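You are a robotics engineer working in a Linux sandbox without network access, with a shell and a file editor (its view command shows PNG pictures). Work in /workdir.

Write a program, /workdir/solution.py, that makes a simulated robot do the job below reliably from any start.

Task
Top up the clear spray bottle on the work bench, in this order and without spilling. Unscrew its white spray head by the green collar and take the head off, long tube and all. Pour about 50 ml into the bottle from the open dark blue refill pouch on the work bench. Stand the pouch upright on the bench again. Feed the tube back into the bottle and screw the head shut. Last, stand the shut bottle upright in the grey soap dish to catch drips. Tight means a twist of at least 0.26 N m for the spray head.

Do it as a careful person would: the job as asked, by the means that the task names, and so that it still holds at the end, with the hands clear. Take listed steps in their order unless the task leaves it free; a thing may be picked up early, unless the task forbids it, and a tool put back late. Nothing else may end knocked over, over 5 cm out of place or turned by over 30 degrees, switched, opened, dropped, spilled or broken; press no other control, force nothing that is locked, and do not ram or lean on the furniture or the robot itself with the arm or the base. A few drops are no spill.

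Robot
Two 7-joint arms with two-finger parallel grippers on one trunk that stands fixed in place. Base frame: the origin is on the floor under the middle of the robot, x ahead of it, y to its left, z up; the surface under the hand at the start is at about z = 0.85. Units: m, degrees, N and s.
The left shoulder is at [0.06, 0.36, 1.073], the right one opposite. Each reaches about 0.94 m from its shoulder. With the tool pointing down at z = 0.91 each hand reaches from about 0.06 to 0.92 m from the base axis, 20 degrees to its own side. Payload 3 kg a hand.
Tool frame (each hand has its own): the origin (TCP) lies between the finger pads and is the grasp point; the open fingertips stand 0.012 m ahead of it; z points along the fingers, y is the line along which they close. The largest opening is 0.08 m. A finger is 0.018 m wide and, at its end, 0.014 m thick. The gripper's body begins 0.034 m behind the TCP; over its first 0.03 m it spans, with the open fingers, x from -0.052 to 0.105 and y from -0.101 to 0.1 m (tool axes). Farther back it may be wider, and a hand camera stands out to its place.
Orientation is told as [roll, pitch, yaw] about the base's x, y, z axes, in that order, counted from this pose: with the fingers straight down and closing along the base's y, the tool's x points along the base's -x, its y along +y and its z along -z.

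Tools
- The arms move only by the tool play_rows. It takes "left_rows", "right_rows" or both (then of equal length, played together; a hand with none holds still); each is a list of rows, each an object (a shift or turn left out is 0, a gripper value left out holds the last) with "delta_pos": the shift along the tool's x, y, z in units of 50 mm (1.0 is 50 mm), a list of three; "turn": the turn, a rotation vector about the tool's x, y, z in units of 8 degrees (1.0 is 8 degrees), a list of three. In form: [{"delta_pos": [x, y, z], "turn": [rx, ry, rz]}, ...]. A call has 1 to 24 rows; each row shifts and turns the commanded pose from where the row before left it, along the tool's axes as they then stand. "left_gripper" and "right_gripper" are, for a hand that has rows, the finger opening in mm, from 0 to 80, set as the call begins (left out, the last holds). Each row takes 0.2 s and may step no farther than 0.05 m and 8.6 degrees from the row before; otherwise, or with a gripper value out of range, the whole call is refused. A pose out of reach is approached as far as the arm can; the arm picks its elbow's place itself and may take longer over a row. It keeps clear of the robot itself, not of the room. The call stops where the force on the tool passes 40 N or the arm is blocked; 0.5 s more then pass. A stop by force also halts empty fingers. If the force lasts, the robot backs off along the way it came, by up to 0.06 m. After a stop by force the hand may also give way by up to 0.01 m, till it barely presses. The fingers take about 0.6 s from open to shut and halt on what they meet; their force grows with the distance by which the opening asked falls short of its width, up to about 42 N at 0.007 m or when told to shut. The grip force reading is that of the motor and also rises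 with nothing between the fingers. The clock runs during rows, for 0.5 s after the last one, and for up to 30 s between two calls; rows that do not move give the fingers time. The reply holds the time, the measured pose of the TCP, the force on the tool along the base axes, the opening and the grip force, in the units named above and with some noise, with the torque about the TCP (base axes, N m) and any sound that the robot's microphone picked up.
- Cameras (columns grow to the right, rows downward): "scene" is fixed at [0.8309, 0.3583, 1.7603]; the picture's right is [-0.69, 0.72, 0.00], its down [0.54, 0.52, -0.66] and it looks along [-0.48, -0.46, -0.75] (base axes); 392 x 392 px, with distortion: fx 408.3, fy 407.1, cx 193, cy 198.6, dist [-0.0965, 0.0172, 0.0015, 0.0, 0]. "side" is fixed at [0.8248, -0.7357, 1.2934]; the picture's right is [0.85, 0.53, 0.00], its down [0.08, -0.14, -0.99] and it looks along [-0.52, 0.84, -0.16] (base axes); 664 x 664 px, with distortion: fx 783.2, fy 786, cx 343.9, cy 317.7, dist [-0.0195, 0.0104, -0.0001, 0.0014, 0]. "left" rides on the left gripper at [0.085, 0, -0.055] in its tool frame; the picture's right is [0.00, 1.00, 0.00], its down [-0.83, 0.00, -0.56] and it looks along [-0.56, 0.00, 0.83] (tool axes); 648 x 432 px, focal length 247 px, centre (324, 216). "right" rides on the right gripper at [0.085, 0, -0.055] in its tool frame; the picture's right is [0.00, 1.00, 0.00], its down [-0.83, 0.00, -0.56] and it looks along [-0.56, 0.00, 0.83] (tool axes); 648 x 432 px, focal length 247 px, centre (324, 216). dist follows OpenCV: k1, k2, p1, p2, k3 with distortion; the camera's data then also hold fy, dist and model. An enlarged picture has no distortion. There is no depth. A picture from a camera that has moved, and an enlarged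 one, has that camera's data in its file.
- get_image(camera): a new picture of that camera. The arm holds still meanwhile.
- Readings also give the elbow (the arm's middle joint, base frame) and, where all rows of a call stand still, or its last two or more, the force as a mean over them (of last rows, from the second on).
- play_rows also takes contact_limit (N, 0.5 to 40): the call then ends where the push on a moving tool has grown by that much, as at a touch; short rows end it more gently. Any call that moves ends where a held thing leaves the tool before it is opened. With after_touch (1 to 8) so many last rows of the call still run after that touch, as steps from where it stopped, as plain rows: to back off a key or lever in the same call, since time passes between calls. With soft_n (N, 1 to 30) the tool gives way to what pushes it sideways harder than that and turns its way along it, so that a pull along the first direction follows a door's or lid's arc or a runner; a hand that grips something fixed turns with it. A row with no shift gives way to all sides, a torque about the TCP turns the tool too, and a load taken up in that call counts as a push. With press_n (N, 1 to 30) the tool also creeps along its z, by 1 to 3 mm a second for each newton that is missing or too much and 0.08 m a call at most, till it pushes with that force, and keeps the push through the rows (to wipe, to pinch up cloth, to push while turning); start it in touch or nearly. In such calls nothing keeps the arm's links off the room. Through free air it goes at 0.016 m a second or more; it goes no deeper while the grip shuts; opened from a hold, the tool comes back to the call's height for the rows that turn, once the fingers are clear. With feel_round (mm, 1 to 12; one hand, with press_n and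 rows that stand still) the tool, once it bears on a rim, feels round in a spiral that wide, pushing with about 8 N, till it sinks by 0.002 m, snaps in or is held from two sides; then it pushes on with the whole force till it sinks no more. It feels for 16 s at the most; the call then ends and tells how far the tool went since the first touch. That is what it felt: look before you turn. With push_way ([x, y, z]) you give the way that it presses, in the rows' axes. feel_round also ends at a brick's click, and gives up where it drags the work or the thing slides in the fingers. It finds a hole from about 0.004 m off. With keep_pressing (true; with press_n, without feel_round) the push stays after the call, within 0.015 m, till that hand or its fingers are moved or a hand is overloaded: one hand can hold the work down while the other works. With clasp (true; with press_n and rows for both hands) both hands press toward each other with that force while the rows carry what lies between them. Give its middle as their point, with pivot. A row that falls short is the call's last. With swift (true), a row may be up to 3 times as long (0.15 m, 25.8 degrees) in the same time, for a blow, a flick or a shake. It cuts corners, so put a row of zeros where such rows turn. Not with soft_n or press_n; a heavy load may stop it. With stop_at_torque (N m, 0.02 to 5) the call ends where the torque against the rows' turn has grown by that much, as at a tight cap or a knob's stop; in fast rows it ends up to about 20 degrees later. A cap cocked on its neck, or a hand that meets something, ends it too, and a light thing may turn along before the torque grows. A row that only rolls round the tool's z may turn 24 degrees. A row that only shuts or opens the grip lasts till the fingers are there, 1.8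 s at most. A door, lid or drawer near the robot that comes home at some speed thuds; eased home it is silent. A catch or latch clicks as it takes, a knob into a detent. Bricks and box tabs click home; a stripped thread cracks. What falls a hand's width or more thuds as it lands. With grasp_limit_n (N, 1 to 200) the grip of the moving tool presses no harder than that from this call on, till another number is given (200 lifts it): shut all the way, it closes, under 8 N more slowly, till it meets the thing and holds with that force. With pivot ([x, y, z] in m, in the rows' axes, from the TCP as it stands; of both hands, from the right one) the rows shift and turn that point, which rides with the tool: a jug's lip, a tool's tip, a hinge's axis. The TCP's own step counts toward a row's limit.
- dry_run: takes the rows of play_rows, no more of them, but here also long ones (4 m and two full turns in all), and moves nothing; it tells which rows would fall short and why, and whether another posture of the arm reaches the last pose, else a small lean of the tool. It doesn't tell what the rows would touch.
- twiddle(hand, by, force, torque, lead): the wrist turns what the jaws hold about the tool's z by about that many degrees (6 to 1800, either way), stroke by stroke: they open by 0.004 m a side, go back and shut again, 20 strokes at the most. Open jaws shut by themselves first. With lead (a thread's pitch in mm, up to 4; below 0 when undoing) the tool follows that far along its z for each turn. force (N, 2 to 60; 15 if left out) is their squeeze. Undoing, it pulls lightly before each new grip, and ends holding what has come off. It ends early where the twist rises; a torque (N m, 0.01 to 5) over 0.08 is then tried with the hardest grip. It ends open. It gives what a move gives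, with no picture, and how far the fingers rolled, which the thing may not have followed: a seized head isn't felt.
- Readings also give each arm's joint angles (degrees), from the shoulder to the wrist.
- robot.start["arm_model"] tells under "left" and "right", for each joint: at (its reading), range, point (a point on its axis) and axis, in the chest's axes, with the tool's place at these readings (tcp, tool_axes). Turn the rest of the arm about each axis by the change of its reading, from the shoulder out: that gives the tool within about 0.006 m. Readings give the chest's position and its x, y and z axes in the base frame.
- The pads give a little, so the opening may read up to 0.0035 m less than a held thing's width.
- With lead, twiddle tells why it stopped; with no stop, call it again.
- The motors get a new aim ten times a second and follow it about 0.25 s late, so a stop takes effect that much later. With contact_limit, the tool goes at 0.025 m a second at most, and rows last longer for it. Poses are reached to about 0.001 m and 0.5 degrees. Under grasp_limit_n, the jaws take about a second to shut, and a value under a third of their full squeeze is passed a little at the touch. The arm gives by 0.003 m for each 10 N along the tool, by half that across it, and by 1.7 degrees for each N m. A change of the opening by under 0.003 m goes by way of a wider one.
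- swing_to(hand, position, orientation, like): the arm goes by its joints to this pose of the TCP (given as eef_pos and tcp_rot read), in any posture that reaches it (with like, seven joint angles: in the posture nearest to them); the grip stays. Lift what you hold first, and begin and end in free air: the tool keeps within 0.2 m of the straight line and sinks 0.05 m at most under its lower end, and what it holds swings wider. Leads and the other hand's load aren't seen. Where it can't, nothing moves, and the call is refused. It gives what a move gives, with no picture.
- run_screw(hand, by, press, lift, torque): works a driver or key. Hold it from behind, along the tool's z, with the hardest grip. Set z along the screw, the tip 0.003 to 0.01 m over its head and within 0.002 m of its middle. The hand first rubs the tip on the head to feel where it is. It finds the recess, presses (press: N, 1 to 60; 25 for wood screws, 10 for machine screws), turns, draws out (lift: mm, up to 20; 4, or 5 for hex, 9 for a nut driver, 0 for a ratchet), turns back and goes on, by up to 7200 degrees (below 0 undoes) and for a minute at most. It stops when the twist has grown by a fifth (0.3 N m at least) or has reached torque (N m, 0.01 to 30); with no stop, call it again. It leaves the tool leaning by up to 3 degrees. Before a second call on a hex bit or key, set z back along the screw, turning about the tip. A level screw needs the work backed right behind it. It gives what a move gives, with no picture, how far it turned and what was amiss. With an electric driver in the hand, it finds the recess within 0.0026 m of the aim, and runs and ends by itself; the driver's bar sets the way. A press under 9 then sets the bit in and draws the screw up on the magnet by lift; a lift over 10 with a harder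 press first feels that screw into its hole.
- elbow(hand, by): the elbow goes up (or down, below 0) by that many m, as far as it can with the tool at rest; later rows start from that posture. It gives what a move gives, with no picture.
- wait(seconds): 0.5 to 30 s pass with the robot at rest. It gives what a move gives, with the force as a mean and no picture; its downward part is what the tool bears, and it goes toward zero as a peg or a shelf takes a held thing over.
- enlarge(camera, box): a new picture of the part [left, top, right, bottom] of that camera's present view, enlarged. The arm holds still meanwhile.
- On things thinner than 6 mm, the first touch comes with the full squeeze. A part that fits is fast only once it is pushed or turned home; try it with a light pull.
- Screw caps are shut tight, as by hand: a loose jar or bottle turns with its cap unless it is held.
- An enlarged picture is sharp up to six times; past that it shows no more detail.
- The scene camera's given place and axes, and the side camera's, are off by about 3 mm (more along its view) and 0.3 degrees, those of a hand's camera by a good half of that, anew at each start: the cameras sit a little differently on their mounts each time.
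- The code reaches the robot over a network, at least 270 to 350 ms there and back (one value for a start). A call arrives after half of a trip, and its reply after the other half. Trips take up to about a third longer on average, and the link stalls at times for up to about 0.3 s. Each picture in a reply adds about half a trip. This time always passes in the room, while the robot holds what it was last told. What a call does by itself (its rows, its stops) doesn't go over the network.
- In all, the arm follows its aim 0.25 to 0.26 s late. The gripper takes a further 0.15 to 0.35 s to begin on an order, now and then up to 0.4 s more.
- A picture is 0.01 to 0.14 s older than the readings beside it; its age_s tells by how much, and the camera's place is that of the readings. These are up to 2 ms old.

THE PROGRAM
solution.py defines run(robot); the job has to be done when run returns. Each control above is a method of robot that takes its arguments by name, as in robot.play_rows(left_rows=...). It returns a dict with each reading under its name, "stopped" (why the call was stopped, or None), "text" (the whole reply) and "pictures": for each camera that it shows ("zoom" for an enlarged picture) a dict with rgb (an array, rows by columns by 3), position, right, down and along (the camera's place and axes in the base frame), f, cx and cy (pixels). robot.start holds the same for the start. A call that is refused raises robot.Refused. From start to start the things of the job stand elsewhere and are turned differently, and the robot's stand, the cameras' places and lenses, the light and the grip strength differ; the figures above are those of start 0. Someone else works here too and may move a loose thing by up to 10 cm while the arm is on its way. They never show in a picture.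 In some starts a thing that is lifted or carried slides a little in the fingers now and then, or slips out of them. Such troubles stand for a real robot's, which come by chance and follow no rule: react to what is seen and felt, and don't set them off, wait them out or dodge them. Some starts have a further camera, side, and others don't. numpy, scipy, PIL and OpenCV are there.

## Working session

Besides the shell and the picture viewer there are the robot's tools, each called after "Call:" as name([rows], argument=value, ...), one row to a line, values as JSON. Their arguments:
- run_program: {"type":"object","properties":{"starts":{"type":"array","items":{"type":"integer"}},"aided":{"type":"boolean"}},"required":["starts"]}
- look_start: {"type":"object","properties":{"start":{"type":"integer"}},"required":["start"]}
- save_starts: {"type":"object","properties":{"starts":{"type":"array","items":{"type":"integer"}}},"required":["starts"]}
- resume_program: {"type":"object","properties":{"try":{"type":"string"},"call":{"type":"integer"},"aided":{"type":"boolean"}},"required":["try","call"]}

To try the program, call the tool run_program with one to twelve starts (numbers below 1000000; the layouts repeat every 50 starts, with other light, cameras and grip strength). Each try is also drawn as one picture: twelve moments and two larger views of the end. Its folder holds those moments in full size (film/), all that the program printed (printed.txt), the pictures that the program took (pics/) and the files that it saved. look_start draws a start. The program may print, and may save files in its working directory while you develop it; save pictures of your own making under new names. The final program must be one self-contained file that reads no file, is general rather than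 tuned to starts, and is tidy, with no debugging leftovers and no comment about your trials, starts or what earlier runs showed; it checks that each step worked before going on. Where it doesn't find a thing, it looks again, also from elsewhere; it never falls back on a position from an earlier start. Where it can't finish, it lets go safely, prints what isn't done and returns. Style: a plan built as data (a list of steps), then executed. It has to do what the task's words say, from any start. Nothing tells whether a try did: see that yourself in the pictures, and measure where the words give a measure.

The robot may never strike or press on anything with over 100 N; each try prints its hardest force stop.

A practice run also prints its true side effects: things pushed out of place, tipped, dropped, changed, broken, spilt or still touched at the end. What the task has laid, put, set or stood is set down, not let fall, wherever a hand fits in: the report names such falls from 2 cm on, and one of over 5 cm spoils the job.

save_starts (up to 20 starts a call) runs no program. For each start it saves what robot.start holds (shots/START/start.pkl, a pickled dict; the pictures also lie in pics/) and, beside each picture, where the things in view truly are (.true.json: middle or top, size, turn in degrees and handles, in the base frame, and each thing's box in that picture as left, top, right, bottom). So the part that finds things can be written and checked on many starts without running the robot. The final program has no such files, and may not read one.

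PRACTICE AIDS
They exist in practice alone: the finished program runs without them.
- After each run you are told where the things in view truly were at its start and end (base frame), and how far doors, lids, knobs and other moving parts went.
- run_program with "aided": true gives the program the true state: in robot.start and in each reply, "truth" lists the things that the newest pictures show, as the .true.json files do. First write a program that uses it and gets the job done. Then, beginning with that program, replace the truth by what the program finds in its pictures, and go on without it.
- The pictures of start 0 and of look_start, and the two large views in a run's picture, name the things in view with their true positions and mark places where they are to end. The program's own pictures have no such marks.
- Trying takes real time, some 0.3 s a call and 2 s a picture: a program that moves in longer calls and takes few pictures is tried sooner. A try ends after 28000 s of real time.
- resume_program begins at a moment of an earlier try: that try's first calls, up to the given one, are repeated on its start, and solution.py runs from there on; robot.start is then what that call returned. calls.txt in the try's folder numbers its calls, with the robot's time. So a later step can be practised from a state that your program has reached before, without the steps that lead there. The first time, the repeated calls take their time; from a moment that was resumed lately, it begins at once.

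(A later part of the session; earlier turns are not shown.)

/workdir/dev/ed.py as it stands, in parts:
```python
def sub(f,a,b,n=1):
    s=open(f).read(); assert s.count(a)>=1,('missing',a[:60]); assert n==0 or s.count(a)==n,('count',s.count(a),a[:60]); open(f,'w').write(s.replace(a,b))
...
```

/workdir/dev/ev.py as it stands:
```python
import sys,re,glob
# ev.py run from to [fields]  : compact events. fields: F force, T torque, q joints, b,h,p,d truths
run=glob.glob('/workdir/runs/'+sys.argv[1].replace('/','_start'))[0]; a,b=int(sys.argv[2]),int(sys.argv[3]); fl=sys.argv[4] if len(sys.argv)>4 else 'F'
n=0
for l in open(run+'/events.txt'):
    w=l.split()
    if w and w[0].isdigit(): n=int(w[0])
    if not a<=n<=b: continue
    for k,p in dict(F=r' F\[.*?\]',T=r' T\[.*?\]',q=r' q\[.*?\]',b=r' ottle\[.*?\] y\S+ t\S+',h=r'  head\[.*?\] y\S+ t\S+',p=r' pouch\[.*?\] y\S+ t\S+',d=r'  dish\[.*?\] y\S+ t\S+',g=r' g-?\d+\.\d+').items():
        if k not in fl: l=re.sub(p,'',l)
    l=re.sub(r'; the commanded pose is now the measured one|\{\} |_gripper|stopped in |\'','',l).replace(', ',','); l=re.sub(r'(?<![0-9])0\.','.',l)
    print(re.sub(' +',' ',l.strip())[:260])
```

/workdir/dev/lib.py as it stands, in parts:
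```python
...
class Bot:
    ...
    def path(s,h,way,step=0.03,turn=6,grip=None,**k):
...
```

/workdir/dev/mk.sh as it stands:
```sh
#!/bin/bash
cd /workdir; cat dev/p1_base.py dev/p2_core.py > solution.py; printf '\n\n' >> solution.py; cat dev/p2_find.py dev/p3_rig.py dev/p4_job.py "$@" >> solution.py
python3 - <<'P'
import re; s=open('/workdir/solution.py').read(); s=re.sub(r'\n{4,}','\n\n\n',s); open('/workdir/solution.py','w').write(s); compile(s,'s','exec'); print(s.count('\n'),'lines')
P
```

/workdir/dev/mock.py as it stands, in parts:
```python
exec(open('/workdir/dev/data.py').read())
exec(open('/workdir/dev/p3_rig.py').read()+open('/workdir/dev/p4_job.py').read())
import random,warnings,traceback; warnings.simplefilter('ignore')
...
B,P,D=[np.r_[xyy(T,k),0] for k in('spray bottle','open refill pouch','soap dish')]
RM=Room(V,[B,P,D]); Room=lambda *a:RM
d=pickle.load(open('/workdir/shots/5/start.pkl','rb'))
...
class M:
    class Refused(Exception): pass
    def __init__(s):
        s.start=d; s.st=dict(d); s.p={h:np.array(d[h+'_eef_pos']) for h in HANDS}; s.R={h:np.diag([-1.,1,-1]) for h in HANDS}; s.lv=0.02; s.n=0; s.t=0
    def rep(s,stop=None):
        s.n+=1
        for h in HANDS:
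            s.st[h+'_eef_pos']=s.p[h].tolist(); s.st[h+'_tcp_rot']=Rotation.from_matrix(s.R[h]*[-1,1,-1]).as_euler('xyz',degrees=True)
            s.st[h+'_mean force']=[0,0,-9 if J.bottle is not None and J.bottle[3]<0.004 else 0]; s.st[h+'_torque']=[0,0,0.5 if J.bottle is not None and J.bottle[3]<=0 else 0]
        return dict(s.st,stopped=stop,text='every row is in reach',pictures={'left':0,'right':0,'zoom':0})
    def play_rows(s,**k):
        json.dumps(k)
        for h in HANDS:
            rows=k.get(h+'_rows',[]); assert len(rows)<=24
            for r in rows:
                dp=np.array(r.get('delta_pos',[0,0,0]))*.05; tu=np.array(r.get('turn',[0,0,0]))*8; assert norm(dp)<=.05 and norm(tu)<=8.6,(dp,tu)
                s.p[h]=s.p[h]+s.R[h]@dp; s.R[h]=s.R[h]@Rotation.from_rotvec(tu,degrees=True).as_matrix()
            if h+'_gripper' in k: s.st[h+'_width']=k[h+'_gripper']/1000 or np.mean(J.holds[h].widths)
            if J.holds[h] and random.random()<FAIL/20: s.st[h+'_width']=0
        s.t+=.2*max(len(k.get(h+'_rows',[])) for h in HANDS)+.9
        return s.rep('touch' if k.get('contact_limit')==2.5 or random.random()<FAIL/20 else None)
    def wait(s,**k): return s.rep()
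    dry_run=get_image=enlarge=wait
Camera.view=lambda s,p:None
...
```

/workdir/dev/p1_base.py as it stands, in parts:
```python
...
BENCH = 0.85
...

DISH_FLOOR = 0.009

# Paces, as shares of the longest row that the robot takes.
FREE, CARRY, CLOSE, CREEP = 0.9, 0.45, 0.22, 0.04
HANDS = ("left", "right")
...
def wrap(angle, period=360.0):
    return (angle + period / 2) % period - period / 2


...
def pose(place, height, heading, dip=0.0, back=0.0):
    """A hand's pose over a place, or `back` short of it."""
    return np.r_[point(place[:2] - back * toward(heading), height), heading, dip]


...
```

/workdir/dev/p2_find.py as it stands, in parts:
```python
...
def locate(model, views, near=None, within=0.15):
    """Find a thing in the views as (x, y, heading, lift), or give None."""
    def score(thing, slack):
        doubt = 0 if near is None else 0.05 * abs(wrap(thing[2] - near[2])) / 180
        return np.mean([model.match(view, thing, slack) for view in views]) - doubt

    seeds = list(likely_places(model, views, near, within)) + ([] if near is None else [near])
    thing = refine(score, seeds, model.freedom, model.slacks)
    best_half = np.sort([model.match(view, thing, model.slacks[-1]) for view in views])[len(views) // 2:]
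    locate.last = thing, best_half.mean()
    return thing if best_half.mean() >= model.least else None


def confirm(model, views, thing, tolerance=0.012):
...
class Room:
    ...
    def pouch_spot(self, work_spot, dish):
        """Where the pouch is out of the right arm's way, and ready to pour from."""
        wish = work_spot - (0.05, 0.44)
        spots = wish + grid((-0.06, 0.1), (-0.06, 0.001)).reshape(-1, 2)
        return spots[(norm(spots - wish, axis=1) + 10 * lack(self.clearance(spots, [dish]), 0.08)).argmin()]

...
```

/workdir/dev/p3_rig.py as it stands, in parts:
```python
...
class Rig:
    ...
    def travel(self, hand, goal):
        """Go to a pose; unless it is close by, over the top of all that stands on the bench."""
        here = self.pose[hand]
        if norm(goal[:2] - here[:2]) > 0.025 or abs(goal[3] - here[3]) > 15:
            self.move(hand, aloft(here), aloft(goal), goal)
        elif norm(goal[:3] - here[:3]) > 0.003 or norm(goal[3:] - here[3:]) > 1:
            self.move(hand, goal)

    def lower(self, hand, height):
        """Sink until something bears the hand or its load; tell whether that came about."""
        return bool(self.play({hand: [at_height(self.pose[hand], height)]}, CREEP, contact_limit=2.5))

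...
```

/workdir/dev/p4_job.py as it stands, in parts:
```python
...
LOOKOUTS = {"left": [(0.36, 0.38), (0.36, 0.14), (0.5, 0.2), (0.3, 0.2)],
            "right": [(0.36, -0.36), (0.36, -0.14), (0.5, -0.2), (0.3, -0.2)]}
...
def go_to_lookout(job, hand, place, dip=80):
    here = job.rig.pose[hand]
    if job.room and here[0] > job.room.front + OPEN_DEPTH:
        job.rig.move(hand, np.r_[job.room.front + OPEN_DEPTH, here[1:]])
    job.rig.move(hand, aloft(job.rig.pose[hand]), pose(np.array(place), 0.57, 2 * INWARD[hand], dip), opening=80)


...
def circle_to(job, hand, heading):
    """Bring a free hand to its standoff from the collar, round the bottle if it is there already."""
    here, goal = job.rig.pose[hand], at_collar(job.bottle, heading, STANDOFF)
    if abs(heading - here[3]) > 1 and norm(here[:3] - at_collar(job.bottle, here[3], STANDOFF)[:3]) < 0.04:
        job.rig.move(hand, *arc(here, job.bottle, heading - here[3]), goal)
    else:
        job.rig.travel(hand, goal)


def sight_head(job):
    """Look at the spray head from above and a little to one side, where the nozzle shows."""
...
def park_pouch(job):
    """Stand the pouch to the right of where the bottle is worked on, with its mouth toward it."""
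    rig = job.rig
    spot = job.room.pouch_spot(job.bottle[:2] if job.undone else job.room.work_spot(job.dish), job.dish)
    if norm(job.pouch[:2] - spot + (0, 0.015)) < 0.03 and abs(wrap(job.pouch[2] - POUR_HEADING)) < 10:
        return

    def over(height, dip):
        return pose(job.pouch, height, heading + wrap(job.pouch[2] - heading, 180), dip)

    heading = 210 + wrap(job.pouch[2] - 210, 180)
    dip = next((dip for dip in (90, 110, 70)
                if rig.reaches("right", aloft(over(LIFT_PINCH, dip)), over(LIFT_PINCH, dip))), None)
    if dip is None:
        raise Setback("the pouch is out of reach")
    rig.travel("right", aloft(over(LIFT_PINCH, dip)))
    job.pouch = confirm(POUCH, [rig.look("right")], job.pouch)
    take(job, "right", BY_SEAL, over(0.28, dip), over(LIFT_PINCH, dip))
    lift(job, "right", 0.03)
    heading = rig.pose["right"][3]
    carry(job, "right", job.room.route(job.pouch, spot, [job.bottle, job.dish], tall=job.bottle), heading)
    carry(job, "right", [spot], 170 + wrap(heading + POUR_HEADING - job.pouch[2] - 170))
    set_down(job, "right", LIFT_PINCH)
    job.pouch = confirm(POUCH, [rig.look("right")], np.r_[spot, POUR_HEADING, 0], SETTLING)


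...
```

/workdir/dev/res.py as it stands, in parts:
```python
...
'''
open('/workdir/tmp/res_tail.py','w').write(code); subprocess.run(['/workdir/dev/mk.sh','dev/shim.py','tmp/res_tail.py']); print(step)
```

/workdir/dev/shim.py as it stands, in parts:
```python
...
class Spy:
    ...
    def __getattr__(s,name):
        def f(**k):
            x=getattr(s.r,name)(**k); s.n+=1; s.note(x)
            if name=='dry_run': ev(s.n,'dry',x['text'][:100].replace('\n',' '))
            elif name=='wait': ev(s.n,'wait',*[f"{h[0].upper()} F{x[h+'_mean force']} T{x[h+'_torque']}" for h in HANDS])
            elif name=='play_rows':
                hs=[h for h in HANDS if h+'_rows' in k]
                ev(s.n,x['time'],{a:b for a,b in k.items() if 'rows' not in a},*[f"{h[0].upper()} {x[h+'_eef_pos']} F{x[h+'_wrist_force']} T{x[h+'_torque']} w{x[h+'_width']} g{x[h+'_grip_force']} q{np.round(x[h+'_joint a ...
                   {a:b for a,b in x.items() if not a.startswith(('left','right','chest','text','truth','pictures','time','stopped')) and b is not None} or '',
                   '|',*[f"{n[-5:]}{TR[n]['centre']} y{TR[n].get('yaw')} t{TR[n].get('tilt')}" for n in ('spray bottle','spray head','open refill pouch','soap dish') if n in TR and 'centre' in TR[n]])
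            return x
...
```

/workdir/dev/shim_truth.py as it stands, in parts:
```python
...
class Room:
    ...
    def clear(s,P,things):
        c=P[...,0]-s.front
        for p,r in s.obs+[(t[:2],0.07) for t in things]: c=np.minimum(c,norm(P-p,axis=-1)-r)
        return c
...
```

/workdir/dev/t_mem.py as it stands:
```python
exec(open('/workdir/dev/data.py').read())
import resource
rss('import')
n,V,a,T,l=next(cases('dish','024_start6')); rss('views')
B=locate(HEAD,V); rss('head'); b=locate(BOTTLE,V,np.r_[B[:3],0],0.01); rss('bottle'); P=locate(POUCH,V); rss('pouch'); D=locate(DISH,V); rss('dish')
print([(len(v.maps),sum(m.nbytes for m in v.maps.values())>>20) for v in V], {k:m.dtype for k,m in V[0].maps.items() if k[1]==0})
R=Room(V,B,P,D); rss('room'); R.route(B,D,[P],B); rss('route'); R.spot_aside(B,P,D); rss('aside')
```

```bash
cd /workdir; cat dev/res.py; python3 - <<'E'
import sys; sys.path.insert(0,'dev')
from ed import *
F,R,J='dev/p2_find.py','dev/p3_rig.py','dev/p4_job.py'
sub(F,"""    locate.last = thing, best_half.mean()
""","""    locate.last = thing, best_half.mean()
    for view in views:
        view.maps.clear()
""")
sub(F,"wish = work_spot - (0.05, 0.44)","wish = work_spot - (0.05, 0.47)")
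sub(R,"""    def lower(self, hand, height):""",'''    def raise_elbow(self, hand):
        """Bring an elbow that has sunk back up, so that the forearm stays clear of the pouch."""
        sunk = BENCH + ELBOW_HEIGHT - self.state[hand + "_elbow"][2]
        if sunk > 0.05:
            self.state = self.robot.elbow(hand=hand, by=sunk)

    def lower(self, hand, height):''')
sub('dev/p1_base.py',"""DISH_FLOOR = 0.009
""","""DISH_FLOOR = 0.009
ELBOW_HEIGHT = 0.52
""")
sub(J,"""    else:
        job.rig.travel(hand, goal)
""","""    else:
        job.rig.travel(hand, goal)
    job.rig.raise_elbow(hand)
""")
sub(J,"""    heading = 210 + wrap(job.pouch[2] - 210, 180)
""","""    if rig.pose["right"][4] < 45:
        go_to_lookout(job, "right", LOOKOUTS["right"][0])
    heading = 210 + wrap(job.pouch[2] - 210, 180)
""")
sub('dev/shim.py',"""            elif name=='play_rows':
                hs=[h for h in HANDS if h+'_rows' in k]""","""            elif name in('play_rows','elbow'):
                hs=[h for h in HANDS if h+'_rows' in k or k.get('hand')==h]""")
E
python3 dev/res.py 024/9 212
```

```text
# res.py run call [experiment.py] : build a solution.py that resumes with the saved job state
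import sys,base64,subprocess,re
run='/workdir/runs/'+sys.argv[1].replace('/','_start'); n=int(sys.argv[2])
blob=base64.b64encode(__import__('zlib').compress(open(f'{run}/job_{n}.pkl','rb').read())).decode()
steps=re.findall(r'== (\w+) (\d+)',open(run+'/events.txt').read()); step=[s for s,k in steps if int(k)==n][-1]
code=f'''
import base64,zlib
ST=pickle.loads(zlib.decompress(base64.b64decode("{blob}")))
def restore(robot):
    global SPY
    SPY=Spy(robot); SPY.n={n}
    rig=Rig.__new__(Rig); rig.robot=SPY; rig.state=SPY.wait(seconds=0.5); rig.pose=ST['pose']; rig.axes=ST['axes']; rig.camera={{}}
    for h in HANDS:
        c=rig.camera[h]=Camera(SPY.get_image(camera=h)['pictures'][h],*rig.measured(h)); c.balance,c.offset=ST['cams'][h]; PIC[0]+=1
    job=Job.__new__(Job); job.__dict__.update(ST); job.rig=rig; job.views=[]; job.room=Room.__new__(Room); job.room.__dict__.update(ST['room'])
    job.holds={{h:v and [k for k in (BY_COLLAR,BY_BODY,BY_SEAL) if k.opening==v][0] for h,v in ST['holds'].items()}}
    return job
'''
extra=open(sys.argv[3]).read() if len(sys.argv)>3 else ''
code+=extra
if 'def run' not in extra: code+=f'''
def run(robot):
    global Job
    job=restore(robot); Job=lambda r:job
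    k=[i for i,(n,fs) in enumerate(PLAN) if "{step}" in [f.name for f in fs]][0]; del PLAN[:k]
    fs=PLAN[0][1]; j=[f.name for f in fs].index("{step}")
    def once(f):
        def g(job):
            if g.done: f(job)
            g.done=True
        g.done=False; return g
    fs[:j]=map(once,fs[:j]); _run(SPY)
'''
open('/workdir/tmp/res_tail.py','w').write(code); subprocess.run(['/workdir/dev/mk.sh','dev/shim.py','tmp/res_tail.py']); print(step)
1450 lines
screw_shut
```

```bash
cd /workdir; python3 dev/t_mem.py | tail -4; sed -i 's/RM=Room(V,\[B,P,D\])/RM=Room(V,B,P,D)/; s/dry_run=get_image=enlarge=wait/dry_run=get_image=enlarge=elbow=wait/' dev/mock.py; python3 dev/mock.py 2 | tail -12; dev/mk.sh dev/shim.py
```

```text
[(0, 0), (0, 0), (0, 0), (0, 0)] {}
room 171 MB peak 130 now 6.4 s
route 171 MB peak 130 now 6.4 s
aside 171 MB peak 130 now 6.4 s
Setback: the left hand's load does not meet its support.
Setback: the left hand's load does not meet its support.
Not done: stand the bottle in the soap dish; take the hands away
-- 0 529 835
Setback: the soap dish is not seen near where it was.
Setback: the left hand's load does not meet its support.
Setback: the left hand's load does not meet its support.
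Setback: the left hand's load does not meet its support.
Setback: the left hand's load does not meet its support.
Setback: the bottle has slid in the fingers.
Not done: stand the bottle in the soap dish; take the hands away
-- 1 496 785
1426 lines
```

Call:
run_program(starts=[9,17,19,21,22,24,26,27,28,29,30,31], aided=true)

```text
start 9: the program ran to its end; ended at 824 s after 402 calls; force stops 0; side effects: none; picture: runs/025_start9/film.png
truly, at the start (base frame, m): spray bottle middle [0.409, 0.15, 0.969], turned -90.0 degrees; open refill pouch middle [0.345, -0.146, 0.975], turned 81.0 degrees; bench top top [0.635, 0.03, 0.85], turned -90.0 degrees; soap dish middle [0.51, 0.009, 0.862], turned 86.0 degrees; spray nozzle middle [0.409, 0.102, 1.12], turned to 90.0 degrees (shut 0.0, open 90.0); trigger middle [0.409, 0.116, 1.088], turned to -0.0 degrees (shut 0.0, open 19.0); spray head middle [0.409, 0.149, 0.999], turned -90.0 degrees
truly, at the end (base frame, m): spray bottle middle [0.51, 0.005, 0.978], turned -88.0 degrees; open refill pouch middle [0.392, -0.337, 0.975], turned 79.0 degrees; bench top top [0.635, 0.03, 0.85], turned -90.0 degrees; soap dish middle [0.51, 0.009, 0.862], turned 86.0 degrees
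truly, parts that move: spray nozzle turns from 0 (shut) to 90 (open) degrees: 90 at the start, 90 to 90 on the way, 90 at the end; trigger turns from 0 (shut) to 19 (open) degrees: -0 at the start, -0 to -0 on the way, -0 at the end; middle bench drawer slides from 0 (shut) to 340 (open) mm: 0 at the start, 0 to 0 on the way, 0 at the end; right bench drawer slides from 0 (shut) to 340 (open) mm: 0 at the start, 0 to 0 on the way, 0 at the end
126 Setback: the pouch has slid in the fingers.
344 Setback: the bottle has slid in the fingers.
402 Done: poured about 51 ml.

start 17: the program ran to its end; ended at 744 s after 353 calls; force stops 0; side effects: none; picture: runs/025_start17/film.png
truly, at the start (base frame, m): spray bottle middle [0.478, 0.1, 0.969], turned -90.0 degrees; open refill pouch middle [0.43, -0.086, 0.975], turned -141.0 degrees; bench top top [0.585, -0.02, 0.85], turned -90.0 degrees; soap dish middle [0.702, 0.074, 0.862], turned -1.0 degrees; spray head middle [0.478, 0.1, 0.999], turned -90.0 degrees; spray nozzle middle [0.478, 0.052, 1.12], turned to 90.0 degrees (shut 0.0, open 90.0); trigger middle [0.478, 0.067, 1.088], turned to -0.0 degrees (shut 0.0, open 19.0); soda crystals tub middle [0.87, 0.33, 1.405], turned -89.0 degrees; junior shampoo bottle middle [0.87, 0.17, 1.439], turned -80.0 degrees; lid middle [0.87, 0.33, 1.466], turned -89.0 degrees; shower gel bottle middle [0.87, 0.06, 1.43], turned -98.0 degrees; junior shampoo bottle flip lid middle [0.87, 0.17, 1.542], turned to -0.0 degrees (shut 0.0, open 150.0); mouthwash bottle middle [0.87, -0.06, 1.448], turned -89.0 degrees; shower gel bottle flip lid middle [0.87, 0.06, 1.522], turned to -0.0 degrees (shut 0.0, open 150.0); fabric softener middle [0.87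, 0.5, 1.473], turned -98.0 degrees; lid middle [0.87, -0.06, 1.543], turned -89.0 degrees
truly, at the end (base frame, m): spray bottle middle [0.706, 0.076, 0.978], turned -3.0 degrees; open refill pouch middle [0.4, -0.417, 0.975], turned 80.0 degrees; bench top top [0.585, -0.02, 0.85], turned -90.0 degrees; soap dish middle [0.702, 0.074, 0.862], turned -1.0 degrees
truly, parts that move: spray nozzle turns from 0 (shut) to 90 (open) degrees: 90 at the start, 90 to 90 on the way, 90 at the end; trigger turns from 0 (shut) to 19 (open) degrees: -0 at the start, -0 to -0 on the way, -0 at the end; junior shampoo bottle flip lid turns from 0 (shut) to 150 (open) degrees: -0 at the start, -0 to -0 on the way, -0 at the end; shower gel bottle flip lid turns from 0 (shut) to 150 (open) degrees: -0 at the start, -0 to -0 on the way, -0 at the end; middle bench drawer slides from 0 (shut) to 340 (open) mm: 0 at the start, 0 to 0 on the way, 0 at the end
353 Done: poured about 50 ml.

start 19: the program ran to its end; ended at 754 s after 372 calls; force stops 0; side effects: none; picture: runs/025_start19/film.png
truly, at the start (base frame, m): spray bottle middle [0.48, 0.159, 0.969], turned -90.0 degrees; open refill pouch middle [0.515, -0.19, 0.975], turned 39.0 degrees; bench top top [0.635, -0.02, 0.85], turned -90.0 degrees; soap dish middle [0.72, 0.158, 0.862], turned 79.0 degrees; spray nozzle middle [0.48, 0.111, 1.12], turned to 90.0 degrees (shut 0.0, open 90.0); spray head middle [0.48, 0.158, 0.999], turned -90.0 degrees; trigger middle [0.48, 0.125, 1.088], turned to -0.0 degrees (shut 0.0, open 19.0)
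truly, at the end (base frame, m): spray bottle middle [0.709, 0.153, 0.978], turned -86.0 degrees; open refill pouch middle [0.403, -0.426, 0.975], turned 80.0 degrees; bench top top [0.635, -0.02, 0.85], turned -90.0 degrees; soap dish middle [0.72, 0.158, 0.862], turned 79.0 degrees
truly, parts that move: spray nozzle turns from 0 (shut) to 90 (open) degrees: 90 at the start, 90 to 90 on the way, 90 at the end; trigger turns from 0 (shut) to 19 (open) degrees: -0 at the start, -0 to -0 on the way, -0 at the end; middle bench drawer slides from 0 (shut) to 340 (open) mm: 0 at the start, 0 to 0 on the way, 0 at the end; right bench drawer slides from 0 (shut) to 340 (open) mm: 0 at the start, 0 to 0 on the way, 0 at the end; soap dispenser pump slides from 0 (shut) to 13 (open) mm: -0 at the start, -0 to -0 on the way, -0 at the end
372 Done: poured about 50 ml.

start 21: the program ran to its end; ended at 764 s after 350 calls; force stops 0; side effects: none; picture: runs/025_start21/film.png
truly, at the start (base frame, m): spray bottle middle [0.411, 0.05, 0.969], turned -90.0 degrees; open refill pouch middle [0.349, -0.122, 0.975], turned -66.0 degrees; bench top top [0.635, -0.07, 0.85], turned -90.0 degrees; soap dish middle [0.529, 0.142, 0.862], turned 128.0 degrees; spray head middle [0.411, 0.05, 0.999], turned -90.0 degrees; spray nozzle middle [0.411, 0.002, 1.12], turned to 90.0 degrees (shut 0.0, open 90.0); trigger middle [0.411, 0.017, 1.088], turned to -0.0 degrees (shut 0.0, open 19.0)
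truly, at the end (base frame, m): spray bottle middle [0.53, 0.137, 0.978], turned -42.0 degrees; open refill pouch middle [0.399, -0.414, 0.975], turned 78.0 degrees; bench top top [0.635, -0.07, 0.85], turned -90.0 degrees; soap dish middle [0.529, 0.142, 0.862], turned 128.0 degrees; spray head middle [0.53, 0.137, 1.009], turned -43.0 degrees
truly, parts that move: spray nozzle turns from 0 (shut) to 90 (open) degrees: 90 at the start, 90 to 90 on the way, 90 at the end; trigger turns from 0 (shut) to 19 (open) degrees: -0 at the start, -0 to -0 on the way, -0 at the end; middle bench drawer slides from 0 (shut) to 340 (open) mm: 0 at the start, 0 to 0 on the way, 0 at the end; left bench drawer slides from 0 (shut) to 340 (open) mm: 0 at the start, 0 to 0 on the way, 0 at the end
350 Done: poured about 50 ml.

start 22: the program ran to its end; ended at 743 s after 351 calls; force stops 0; side effects: none; picture: runs/025_start22/film.png
truly, at the start (base frame, m): spray bottle middle [0.491, 0.05, 0.969], turned -90.0 degrees; open refill pouch middle [0.368, -0.102, 0.975], turned -58.0 degrees; bench top top [0.585, -0.07, 0.85], turned -90.0 degrees; soap dish middle [0.651, -0.033, 0.862], turned -19.0 degrees; spray nozzle middle [0.491, 0.002, 1.12], turned to 90.0 degrees (shut 0.0, open 90.0); spray head middle [0.491, 0.049, 0.999], turned -90.0 degrees; trigger middle [0.491, 0.016, 1.088], turned to -0.0 degrees (shut 0.0, open 19.0); mouthwash bottle middle [0.87, -0.11, 1.448], turned -89.0 degrees; shower gel bottle middle [0.87, 0.01, 1.43], turned -98.0 degrees; shower gel bottle flip lid middle [0.87, 0.01, 1.522], turned to -0.0 degrees (shut 0.0, open 150.0)
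truly, at the end (base frame, m): spray bottle middle [0.649, -0.036, 0.978], turned -10.0 degrees; open refill pouch middle [0.4, -0.418, 0.975], turned 81.0 degrees; bench top top [0.585, -0.07, 0.85], turned -90.0 degrees; soap dish middle [0.651, -0.033, 0.862], turned -19.0 degrees
truly, parts that move: spray nozzle turns from 0 (shut) to 90 (open) degrees: 90 at the start, 90 to 90 on the way, 90 at the end; trigger turns from 0 (shut) to 19 (open) degrees: -0 at the start, -0 to -0 on the way, -0 at the end; shower gel bottle flip lid turns from 0 (shut) to 150 (open) degrees: -0 at the start, -0 to -0 on the way, -0 at the end; middle bench drawer slides from 0 (shut) to 340 (open) mm: 0 at the start, 0 to 0 on the way, 0 at the end; right bench drawer slides from 0 (shut) to 340 (open) mm: 0 at the start, 0 to 0 on the way, 0 at the end; left bench drawer slides from 0 (shut) to 340 (open) mm: 0 at the start, 0 to 0 on the way, 0 at the end
126 Setback: the pouch has slid in the fingers.
351 Done: poured about 48 ml.

start 24: the program ran to its end; ended at 127 s after 59 calls; force stops 7, the hardest at 51 N; side effects: spray bench is still touched; spray bench/cap is still touched; picture: runs/025_start24/film.png
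truly, at the start (base frame, m): spray bottle middle [0.371, 0.1, 0.969], turned -90.0 degrees; open refill pouch middle [0.308, -0.294, 0.975], turned 47.0 degrees; bench top top [0.585, -0.02, 0.85], turned -90.0 degrees; soap dish middle [0.58, 0.011, 0.862], turned -26.0 degrees; spray head middle [0.371, 0.1, 0.999], turned -90.0 degrees; spray nozzle middle [0.371, 0.052, 1.12], turned to 90.0 degrees (shut 0.0, open 90.0); trigger middle [0.371, 0.067, 1.088], turned to -0.0 degrees (shut 0.0, open 19.0); clay mask jar middle [0.87, -0.19, 1.367], turned -80.0 degrees; lid middle [0.87, -0.19, 1.39], turned -80.0 degrees; mouthwash bottle middle [0.87, -0.06, 1.448], turned -89.0 degrees; measuring jug middle [0.581, -0.27, 0.922], turned -120.0 degrees
truly, at the end (base frame, m): spray bottle middle [0.447, 0.071, 1.082], turned -117.0 degrees; open refill pouch middle [0.35, -0.421, 0.975], turned 80.0 degrees; bench top top [0.585, -0.02, 0.85], turned -90.0 degrees; soap dish middle [0.58, 0.011, 0.862], turned -26.0 degrees; spray head middle [0.447, 0.069, 1.113], turned -7.0 degrees; trigger middle [0.479, 0.061, 1.202], turned to -0.0 degrees (shut 0.0, open 19.0); spray nozzle middle [0.493, 0.058, 1.234], turned to 90.0 degrees (shut 0.0, open 90.0); vial cap middle [0.711, 0.05, 0.904], turned -90.0 degrees; oil vial middle [0.711, 0.05, 0.879], turned -90.0 degrees; middle bench drawer middle [0.421, -0.02, 0.712], slid to 0.0 (shut 0.0, open 0.34); scouring sponge middle [0.56, 0.35, 0.865]; measuring jug middle [0.581, -0.27, 0.922], turned -120.0 degrees; funnel middle [0.691, 0.27, 0.912], turned -90.0 degrees; plastic tumbler middle [0.761, -0.13, 0.896], turned -90.0 degrees
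truly, parts that move: spray nozzle turns from 0 (shut) to 90 (open) degrees: 90 at the start, 90 to 90 on the way, 90 at the end; trigger turns from 0 (shut) to 19 (open) degrees: -0 at the start, -0 to -0 on the way, -0 at the end; right bench drawer slides from 0 (shut) to 340 (open) mm: 0 at the start, 0 to 0 on the way, 0 at the end; middle bench drawer slides from 0 (shut) to 340 (open) mm: 0 at the start, 0 to 0 on the way, 0 at the end
53 Setback: a move of the left hand was stopped: stopped in row 5 (left hand): the force on the tool passed its limit at 50 N (the readings are from after the stop); the commanded pose is now the measured one.
54 Setback: a move of the left hand was stopped: stopped in row 6 (left hand): the force on the tool passed its limit at 48 N (the readings are from after the stop); the commanded pose is now the measured one.
55 Setback: a move of the left hand was stopped: stopped in row 6 (left hand): the force on the tool passed its limit at 50 N (the readings are from after the stop); the commanded pose is now the measured one.
56 Setback: a move of the left hand was stopped: stopped in row 6 (left hand): the force on the tool passed its limit at 49 N (the readings are from after the stop); the commanded pose is now the measured one.
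57 Setback: a move of the left hand was stopped: stopped in row 6 (left hand): the force on the tool passed its limit at 51 N (the readings are from after the stop); the commanded pose is now the measured one.
58 Setback: a move of the left hand was stopped: stopped in row 6 (left hand): the force on the tool passed its limit at 49 N (the readings are from after the stop); the commanded pose is now the measured one.
58 Not done: unscrew the spray head and take it off; pour from the pouch into the bottle; stand the pouch on the bench again; feed the tube back into the bottle; screw the spray head shut; stand the bottle in the soap dish; take the hands away
59 The hands stay where they are: a move of the left hand was stopped: stopped in row 6 (left hand): the force on the tool passed its limit at 50 N (the readings are from after the stop); the commanded pose is now the measured one.

start 26: the program ran to its end; ended at 703 s after 330 calls; force stops 0; side effects: none; picture: runs/025_start26/film.png
truly, at the start (base frame, m): spray bottle middle [0.48, 0.098, 0.969], turned -90.0 degrees; open refill pouch middle [0.376, -0.353, 0.975], turned -174.0 degrees; bench top top [0.635, 0.03, 0.85], turned -90.0 degrees; soap dish middle [0.514, 0.239, 0.862], turned -142.0 degrees; spray head middle [0.48, 0.097, 0.999], turned -90.0 degrees; spray nozzle middle [0.48, 0.05, 1.12], turned to 90.0 degrees (shut 0.0, open 90.0); trigger middle [0.48, 0.064, 1.088], turned to -0.0 degrees (shut 0.0, open 19.0)
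truly, at the end (base frame, m): spray bottle middle [0.517, 0.238, 0.978], turned -144.0 degrees; open refill pouch middle [0.4, -0.413, 0.975], turned 80.0 degrees; bench top top [0.635, 0.03, 0.85], turned -90.0 degrees; soap dish middle [0.514, 0.239, 0.862], turned -142.0 degrees; spray nozzle middle [0.484, 0.203, 1.129], turned to 90.0 degrees (shut 0.0, open 90.0); spray head middle [0.517, 0.238, 1.009], turned -133.0 degrees; trigger middle [0.494, 0.214, 1.098], turned to -0.0 degrees (shut 0.0, open 19.0)
truly, parts that move: spray nozzle turns from 0 (shut) to 90 (open) degrees: 90 at the start, 90 to 90 on the way, 90 at the end; trigger turns from 0 (shut) to 19 (open) degrees: -0 at the start, -0 to -0 on the way, -0 at the end; right bench drawer slides from 0 (shut) to 340 (open) mm: 0 at the start, 0 to 0 on the way, 0 at the end; middle bench drawer slides from 0 (shut) to 340 (open) mm: 0 at the start, 0 to 0 on the way, 0 at the end
330 Done: poured about 50 ml.

start 27: the program ran to its end; ended at 741 s after 343 calls; force stops 0; side effects: none; picture: runs/025_start27/film.png
truly, at the start (base frame, m): spray bottle middle [0.48, 0.13, 0.969], turned -90.0 degrees; open refill pouch middle [0.503, -0.058, 0.975], turned 95.0 degrees; bench top top [0.635, -0.02, 0.85], turned -90.0 degrees; soap dish middle [0.713, 0.021, 0.862], turned -2.0 degrees; spray head middle [0.48, 0.129, 0.999], turned -90.0 degrees; spray nozzle middle [0.48, 0.082, 1.12], turned to 90.0 degrees (shut 0.0, open 90.0); trigger middle [0.48, 0.096, 1.088], turned to -0.0 degrees (shut 0.0, open 19.0)
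truly, at the end (base frame, m): spray bottle middle [0.713, 0.021, 0.978], turned 7.0 degrees; open refill pouch middle [0.401, -0.415, 0.975], turned 79.0 degrees; bench top top [0.635, -0.02, 0.85], turned -90.0 degrees; soap dish middle [0.713, 0.021, 0.862], turned -2.0 degrees
truly, parts that move: spray nozzle turns from 0 (shut) to 90 (open) degrees: 90 at the start, 90 to 90 on the way, 90 at the end; trigger turns from 0 (shut) to 19 (open) degrees: -0 at the start, -0 to -0 on the way, -0 at the end; middle bench drawer slides from 0 (shut) to 340 (open) mm: 0 at the start, 0 to 0 on the way, 0 at the end; right bench drawer slides from 0 (shut) to 340 (open) mm: 0 at the start, 0 to 0 on the way, 0 at the end; junior shampoo bottle flip lid turns from 0 (shut) to 150 (open) degrees: -0 at the start, -0 to -0 on the way, -0 at the end
343 Done: poured about 48 ml.

start 28: the program ran to its end; ended at 706 s after 336 calls; force stops 0; side effects: none; picture: runs/025_start28/film.png
truly, at the start (base frame, m): spray bottle middle [0.43, 0.04, 0.969], turned -90.0 degrees; open refill pouch middle [0.365, -0.119, 0.975], turned 141.0 degrees; bench top top [0.585, -0.02, 0.85], turned -90.0 degrees; soap dish middle [0.568, 0.041, 0.862], turned 54.0 degrees; spray head middle [0.43, 0.039, 0.999], turned -90.0 degrees; spray nozzle middle [0.43, -0.008, 1.12], turned to 90.0 degrees (shut 0.0, open 90.0); trigger middle [0.43, 0.006, 1.088], turned to -0.0 degrees (shut 0.0, open 19.0); junior shampoo bottle middle [0.87, 0.17, 1.439], turned -80.0 degrees; shower gel bottle middle [0.87, 0.06, 1.43], turned -98.0 degrees
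truly, at the end (base frame, m): spray bottle middle [0.569, 0.04, 0.978], turned -117.0 degrees; open refill pouch middle [0.402, -0.405, 0.975], turned 81.0 degrees; bench top top [0.585, -0.02, 0.85], turned -90.0 degrees; soap dish middle [0.568, 0.041, 0.862], turned 54.0 degrees
truly, parts that move: spray nozzle turns from 0 (shut) to 90 (open) degrees: 90 at the start, 90 to 90 on the way, 90 at the end; trigger turns from 0 (shut) to 19 (open) degrees: -0 at the start, -0 to -0 on the way, -0 at the end; middle bench drawer slides from 0 (shut) to 340 (open) mm: 0 at the start, 0 to 0 on the way, 0 at the end
336 Done: poured about 48 ml.

start 29: the program ran to its end; ended at 744 s after 348 calls; force stops 0; side effects: none; picture: runs/025_start29/film.png
truly, at the start (base frame, m): spray bottle middle [0.48, 0.019, 0.969], turned -90.0 degrees; open refill pouch middle [0.431, -0.205, 0.975], turned -49.0 degrees; bench top top [0.635, -0.02, 0.85], turned -90.0 degrees; soap dish middle [0.656, -0.088, 0.862], turned 124.0 degrees; spray head middle [0.48, 0.019, 0.999], turned -90.0 degrees; spray nozzle middle [0.48, -0.029, 1.12], turned to 90.0 degrees (shut 0.0, open 90.0); trigger middle [0.48, -0.014, 1.088], turned to -0.0 degrees (shut 0.0, open 19.0)
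truly, at the end (base frame, m): spray bottle middle [0.653, -0.088, 0.978], turned -41.0 degrees; open refill pouch middle [0.402, -0.416, 0.975], turned 80.0 degrees; bench top top [0.635, -0.02, 0.85], turned -90.0 degrees; soap dish middle [0.656, -0.088, 0.862], turned 124.0 degrees
truly, parts that move: spray nozzle turns from 0 (shut) to 90 (open) degrees: 90 at the start, 90 to 90 on the way, 90 at the end; trigger turns from 0 (shut) to 19 (open) degrees: -0 at the start, -0 to -0 on the way, -0 at the end; middle bench drawer slides from 0 (shut) to 340 (open) mm: 0 at the start, 0 to 0 on the way, 0 at the end; right bench drawer slides from 0 (shut) to 340 (open) mm: 0 at the start, 0 to 0 on the way, 0 at the end
348 Done: poured about 52 ml.

start 30: the program ran to its end; ended at 839 s after 388 calls; force stops 0; side effects: none; picture: runs/025_start30/film.png
truly, at the start (base frame, m): spray bottle middle [0.436, 0.05, 0.969], turned -90.0 degrees; open refill pouch middle [0.417, -0.322, 0.975], turned 80.0 degrees; bench top top [0.635, -0.07, 0.85], turned -90.0 degrees; soap dish middle [0.662, 0.011, 0.862], turned 171.0 degrees; spray head middle [0.436, 0.05, 0.999], turned -90.0 degrees; spray nozzle middle [0.436, 0.002, 1.12], turned to 90.0 degrees (shut 0.0, open 90.0); trigger middle [0.436, 0.017, 1.088], turned to -0.0 degrees (shut 0.0, open 19.0); clay mask jar middle [0.92, -0.24, 1.367], turned -80.0 degrees; lid middle [0.92, -0.24, 1.39], turned -80.0 degrees; mouthwash bottle middle [0.92, -0.11, 1.448], turned -89.0 degrees; measuring jug middle [0.647, -0.32, 0.922], turned -120.0 degrees
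truly, at the end (base frame, m): spray bottle middle [0.661, 0.009, 0.978], turned 1.0 degrees; open refill pouch middle [0.386, -0.416, 0.975], turned 81.0 degrees; bench top top [0.635, -0.07, 0.85], turned -90.0 degrees; soap dish middle [0.662, 0.011, 0.862], turned 171.0 degrees
truly, parts that move: spray nozzle turns from 0 (shut) to 90 (open) degrees: 90 at the start, 90 to 90 on the way, 90 at the end; trigger turns from 0 (shut) to 19 (open) degrees: -0 at the start, -0 to -0 on the way, -0 at the end; right bench drawer slides from 0 (shut) to 340 (open) mm: 0 at the start, 0 to 0 on the way, 0 at the end; middle bench drawer slides from 0 (shut) to 340 (open) mm: 0 at the start, 0 to 0 on the way, 0 at the end; left bench drawer slides from 0 (shut) to 340 (open) mm: 0 at the start, 0 to 0 on the way, 0 at the end
139 Setback: the pouch has slid in the fingers.
388 Done: poured about 50 ml.

start 31: the program ran to its end; ended at 745 s after 345 calls; force stops 0; side effects: none; picture: runs/025_start31/film.png
truly, at the start (base frame, m): spray bottle middle [0.399, 0.15, 0.969], turned -90.0 degrees; open refill pouch middle [0.397, -0.079, 0.975], turned -2.0 degrees; bench top top [0.585, 0.03, 0.85], turned -90.0 degrees; soap dish middle [0.626, 0.157, 0.862], turned 100.0 degrees; spray nozzle middle [0.399, 0.102, 1.12], turned to 90.0 degrees (shut 0.0, open 90.0); trigger middle [0.399, 0.117, 1.088], turned to -0.0 degrees (shut 0.0, open 19.0); soda crystals tub middle [0.87, 0.38, 1.405], turned -89.0 degrees; spray head middle [0.399, 0.15, 0.999], turned -90.0 degrees; lid middle [0.87, 0.38, 1.466], turned -89.0 degrees; junior shampoo bottle middle [0.87, 0.22, 1.439], turned -80.0 degrees; fabric softener middle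 [0.87, 0.55, 1.473], turned -98.0 degrees; mouthwash bottle middle [0.87, -0.01, 1.448], turned -89.0 degrees; junior shampoo bottle flip lid middle [0.87, 0.22, 1.542], turned to -0.0 degrees (shut 0.0, open 150.0); lid middle [0.87, 0.55, 1.59], turned -98.0 degrees; lid middle [0.87, -0.01, 1.543], turned -89.0 degrees; shower gel bottle middle [0.87, 0.11, 1.43], turned -98.0 degrees
truly, at the end (base frame, m): spray bottle middle [0.628, 0.156, 0.978], turned -70.0 degrees; open refill pouch middle [0.374, -0.438, 0.975], turned 80.0 degrees; bench top top [0.585, 0.03, 0.85], turned -90.0 degrees; soap dish middle [0.626, 0.157, 0.862], turned 100.0 degrees
truly, parts that move: spray nozzle turns from 0 (shut) to 90 (open) degrees: 90 at the start, 90 to 90 on the way, 90 at the end; trigger turns from 0 (shut) to 19 (open) degrees: -0 at the start, -0 to -0 on the way, -0 at the end; junior shampoo bottle flip lid turns from 0 (shut) to 150 (open) degrees: -0 at the start, -0 to -0 on the way, -0 at the end; middle bench drawer slides from 0 (shut) to 340 (open) mm: 0 at the start, 0 to 0 on the way, 0 at the end; right bench drawer slides from 0 (shut) to 340 (open) mm: 0 at the start, 0 to 0 on the way, 0 at the end
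345 Done: poured about 52 ml.
```

```bash
cd /workdir; python3 dev/ev.py 025/24 36 60 FTbhg | cut -c1-330; grep "^5[12] " runs/025_start24/events.txt
```

```text
36 79.4 {left: 48,grasp_limit_n: 200} L [.4395,.049,1.082] F[.1,.1,.2] T[-.03,.02,.0] w.0477 g.0 | ottle[.44,.047,.969] y-89.0 t0 head[.44,.046,.999] y-89.0 t0
37 81.4 L [.4519,.1289,1.0809] F[.2,-.1,-.5] T[-.01,-.01,-.01] w.0477 g.0 | ottle[.44,.047,.969] y-89.0 t0 head[.44,.046,.999] y-89.0 t0
SEE collar [8] [.439,.0486,270.817,.0] .47 err [-1.0,2.6] 0
39 83.8 L [.4394,.1296,1.0776] F[.7,-.6,.2] T[-.01,-.03,.02] w.0477 g.1 | ottle[.44,.047,.969] y-89.0 t0 head[.44,.046,.999] y-89.0 t0
== unscrew 39
40 87.9 R [.4336,-.033,1.0816] F[.4,-.7,-.3] T[.01,.0,-.07] w.0336 g.1 | ottle[.44,.047,.969] y-89.0 t0 head[.44,.046,.999] y-89.0 t0
41 89.7 {right: 80} R [.4373,-.0279,.959] F[.4,-.7,.2] T[.03,.02,-.01] w.08 g.0 | ottle[.44,.047,.969] y-89.0 t0 head[.44,.046,.999] y-89.0 t0
SEE collar [9] [.4388,.0488,270.817,.0] .57 err [-1.2,2.8] 0
43 92.8 {right: 80} R [.4374,.0321,.9586] F[.3,-.2,.8] T[.0,.02,.02] w.08 g.0 | ottle[.44,.047,.969] y-89.0 t0 head[.44,.046,.999] y-89.0 t0
44 95.0 {right: 0,grasp_limit_n: 35} R [.4375,.0319,.9586] F[.4,-.1,.4] T[-.03,.0,.01] w.0503 g34.4 | ottle[.437,.047,.969] y-89.0 t0 head[.437,.046,.999] y-89.0 t0
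45 96.8 R [.4388,.0315,.9586] F[-.9,-1.1,.7] T[.06,.04,.02] w.0503 g34.6 | ottle[.437,.046,.969] y-84.0 t0 head[.438,.046,.999] y-84.0 t0
46 99.2 L [.4887,.1108,1.0787] F[.2,.4,.5] T[-.01,.0,-.02] w.0477 g.1 | ottle[.438,.046,.969] y-84.0 t0 head[.438,.045,.999] y-84.0 t0
SEE collar [10] [.438,.0476,275.817,.0] .5 err [-.0,1.6] 0
48 102.7 {left: 48} L [.4383,.0484,1.079] F[.2,-.6,.0] T[.02,-.04,-.03] w.0477 g.2 | ottle[.437,.046,.969] y-84.0 t0 head[.438,.046,.999] y-84.0 t0
49 104.8 {left: 0,grasp_limit_n: 200} L [.4387,.0486,1.0792] F[.7,-.1,-.5] T[-.01,.02,-.04] w.0322 g39.3 | ottle[.437,.046,.969] y-84.0 t0 head[.437,.046,.999] y-84.0 t0
50 110.5 {stop_at_torque: .8} L [.4372,.0474,1.0802] F[-3.8,.8,5.6] T[.01,.48,-.01] w.0322 g38.3 R [.4305,.033,.959] F[3.7,.4,-4.0] T[.0,-.01,.03] w.0503 g34.9 | ottle[.438,.045,.969] y-119.0 t0 head[.439,.045,1.0] y-10.0 t0
51 112.3 L [.4372,.0481,1.0817] F[-1.7,-.5,-1.3] T[-.02,.27,.04] w.0322 g38.6 | ottle[.438,.046,.971] y-119.0 t0 head[.439,.046,1.002] y-10.0 t0
52 wait L F[-2.87,-.94,-1.86] T[-.13,.31,-.04] R F[2.82,.7,.99] T[-.08,.07,-.04]
== take_head_off 52
53 115.4 L [.4372,.049,1.0993] F[-.2,3.1,-5.3] T[.18,.05,-.02] w.0324 g39.6 STOP row 5 (left hand): the force on the tool passed its limit at 50 N (the readings are from after the stop) {stops so far: 1,the hardest at 50 N} | ottle[.44,.05,.988] y-119.0 t2 hea
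>> Setback: a move of the left hand was stopped: row 5 (left hand): the force on the tool passed its limit at 50 N (the readings are from after the stop).
54 117.3 L [.4374,.0514,1.1117] F[.1,1.0,-1.8] T[.02,.04,.0] w.0324 g38.9 STOP row 6 (left hand): the force on the tool passed its limit at 48 N (the readings are from after the stop) {stops so far: 2,the hardest at 50 N} | ottle[.441,.053,1.001] y-119.0 t2 he
>> Setback: a move of the left hand was stopped: row 6 (left hand): the force on the tool passed its limit at 48 N (the readings are from after the stop).
55 119.2 L [.4386,.0543,1.1276] F[.6,.7,-2.3] T[.03,.05,.01] w.0324 g38.6 STOP row 6 (left hand): the force on the tool passed its limit at 50 N (the readings are from after the stop) {stops so far: 3,the hardest at 50 N} | ottle[.442,.057,1.016] y-118.0 t2 he
>> Setback: a move of the left hand was stopped: row 6 (left hand): the force on the tool passed its limit at 50 N (the readings are from after the stop).
56 121.0 L [.4398,.0577,1.1434] F[.7,.7,-2.5] T[.01,-.01,.03] w.0324 g39.6 STOP row 6 (left hand): the force on the tool passed its limit at 49 N (the readings are from after the stop) {stops so far: 4,the hardest at 50 N} | ottle[.443,.06,1.032] y-118.0 t3 he
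>> Setback: a move of the left hand was stopped: row 6 (left hand): the force on the tool passed its limit at 49 N (the readings are from after the stop).
57 123.0 L [.4402,.0604,1.159] F[-.7,1.1,-1.4] T[-.02,-.05,.0] w.0324 g39.0 STOP row 6 (left hand): the force on the tool passed its limit at 51 N (the readings are from after the stop) {stops so far: 5,the hardest at 51 N} | ottle[.444,.064,1.048] y-117.0 t3 
>> Setback: a move of the left hand was stopped: row 6 (left hand): the force on the tool passed its limit at 51 N (the readings are from after the stop).
58 125.0 L [.442,.0638,1.1756] F[.9,.3,-.3] T[.07,-.02,.01] w.0325 g39.3 STOP row 6 (left hand): the force on the tool passed its limit at 49 N (the readings are from after the stop) {stops so far: 6,the hardest at 51 N} | ottle[.445,.067,1.064] y-117.0 t3 hea
>> Setback: a move of the left hand was stopped: row 6 (left hand): the force on the tool passed its limit at 49 N (the readings are from after the stop).
>> Not done: unscrew the spray head and take it off; pour from the pouch into the bottle; stand the pouch on the bench again; feed the tube back into the bottle; screw the spray head shut; stand the bottle in the soap dish; take the hands away
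59 127.0 L [.4442,.0679,1.1937] F[.0,.8,-2.1] T[.07,.0,.02] w.0325 g38.7 STOP row 6 (left hand): the force on the tool passed its limit at 50 N (the readings are from after the stop) {stops so far: 7,the hardest at 51 N} | ottle[.446,.071,1.082] y-117.0 t3 hea
>> The hands stay where they are: a move of the left hand was stopped: row 6 (left hand): the force on the tool passed its limit at 50 N (the readings are from after the stop).
51 112.3 {} L [0.4372, 0.0481, 1.0817] F[-1.7, -0.5, -1.3] T[-0.02, 0.27, 0.04] w0.0322 g38.6 q[20, -21, 14, 159, 153, 54, 23]   | ottle[0.438, 0.046, 0.971] y-119.0 t0  head[0.439, 0.046, 1.002] y-10.0 t0 pouch[0.35, -0.421, 0.975] y80.0 t0  dish[0.58, 0.011, 0.862] y-26.0 t0
52 wait L F[-2.87, -0.94, -1.86] T[-0.13, 0.31, -0.04] R F[2.82, 0.7, 0.99] T[-0.08, 0.07, -0.04]
```

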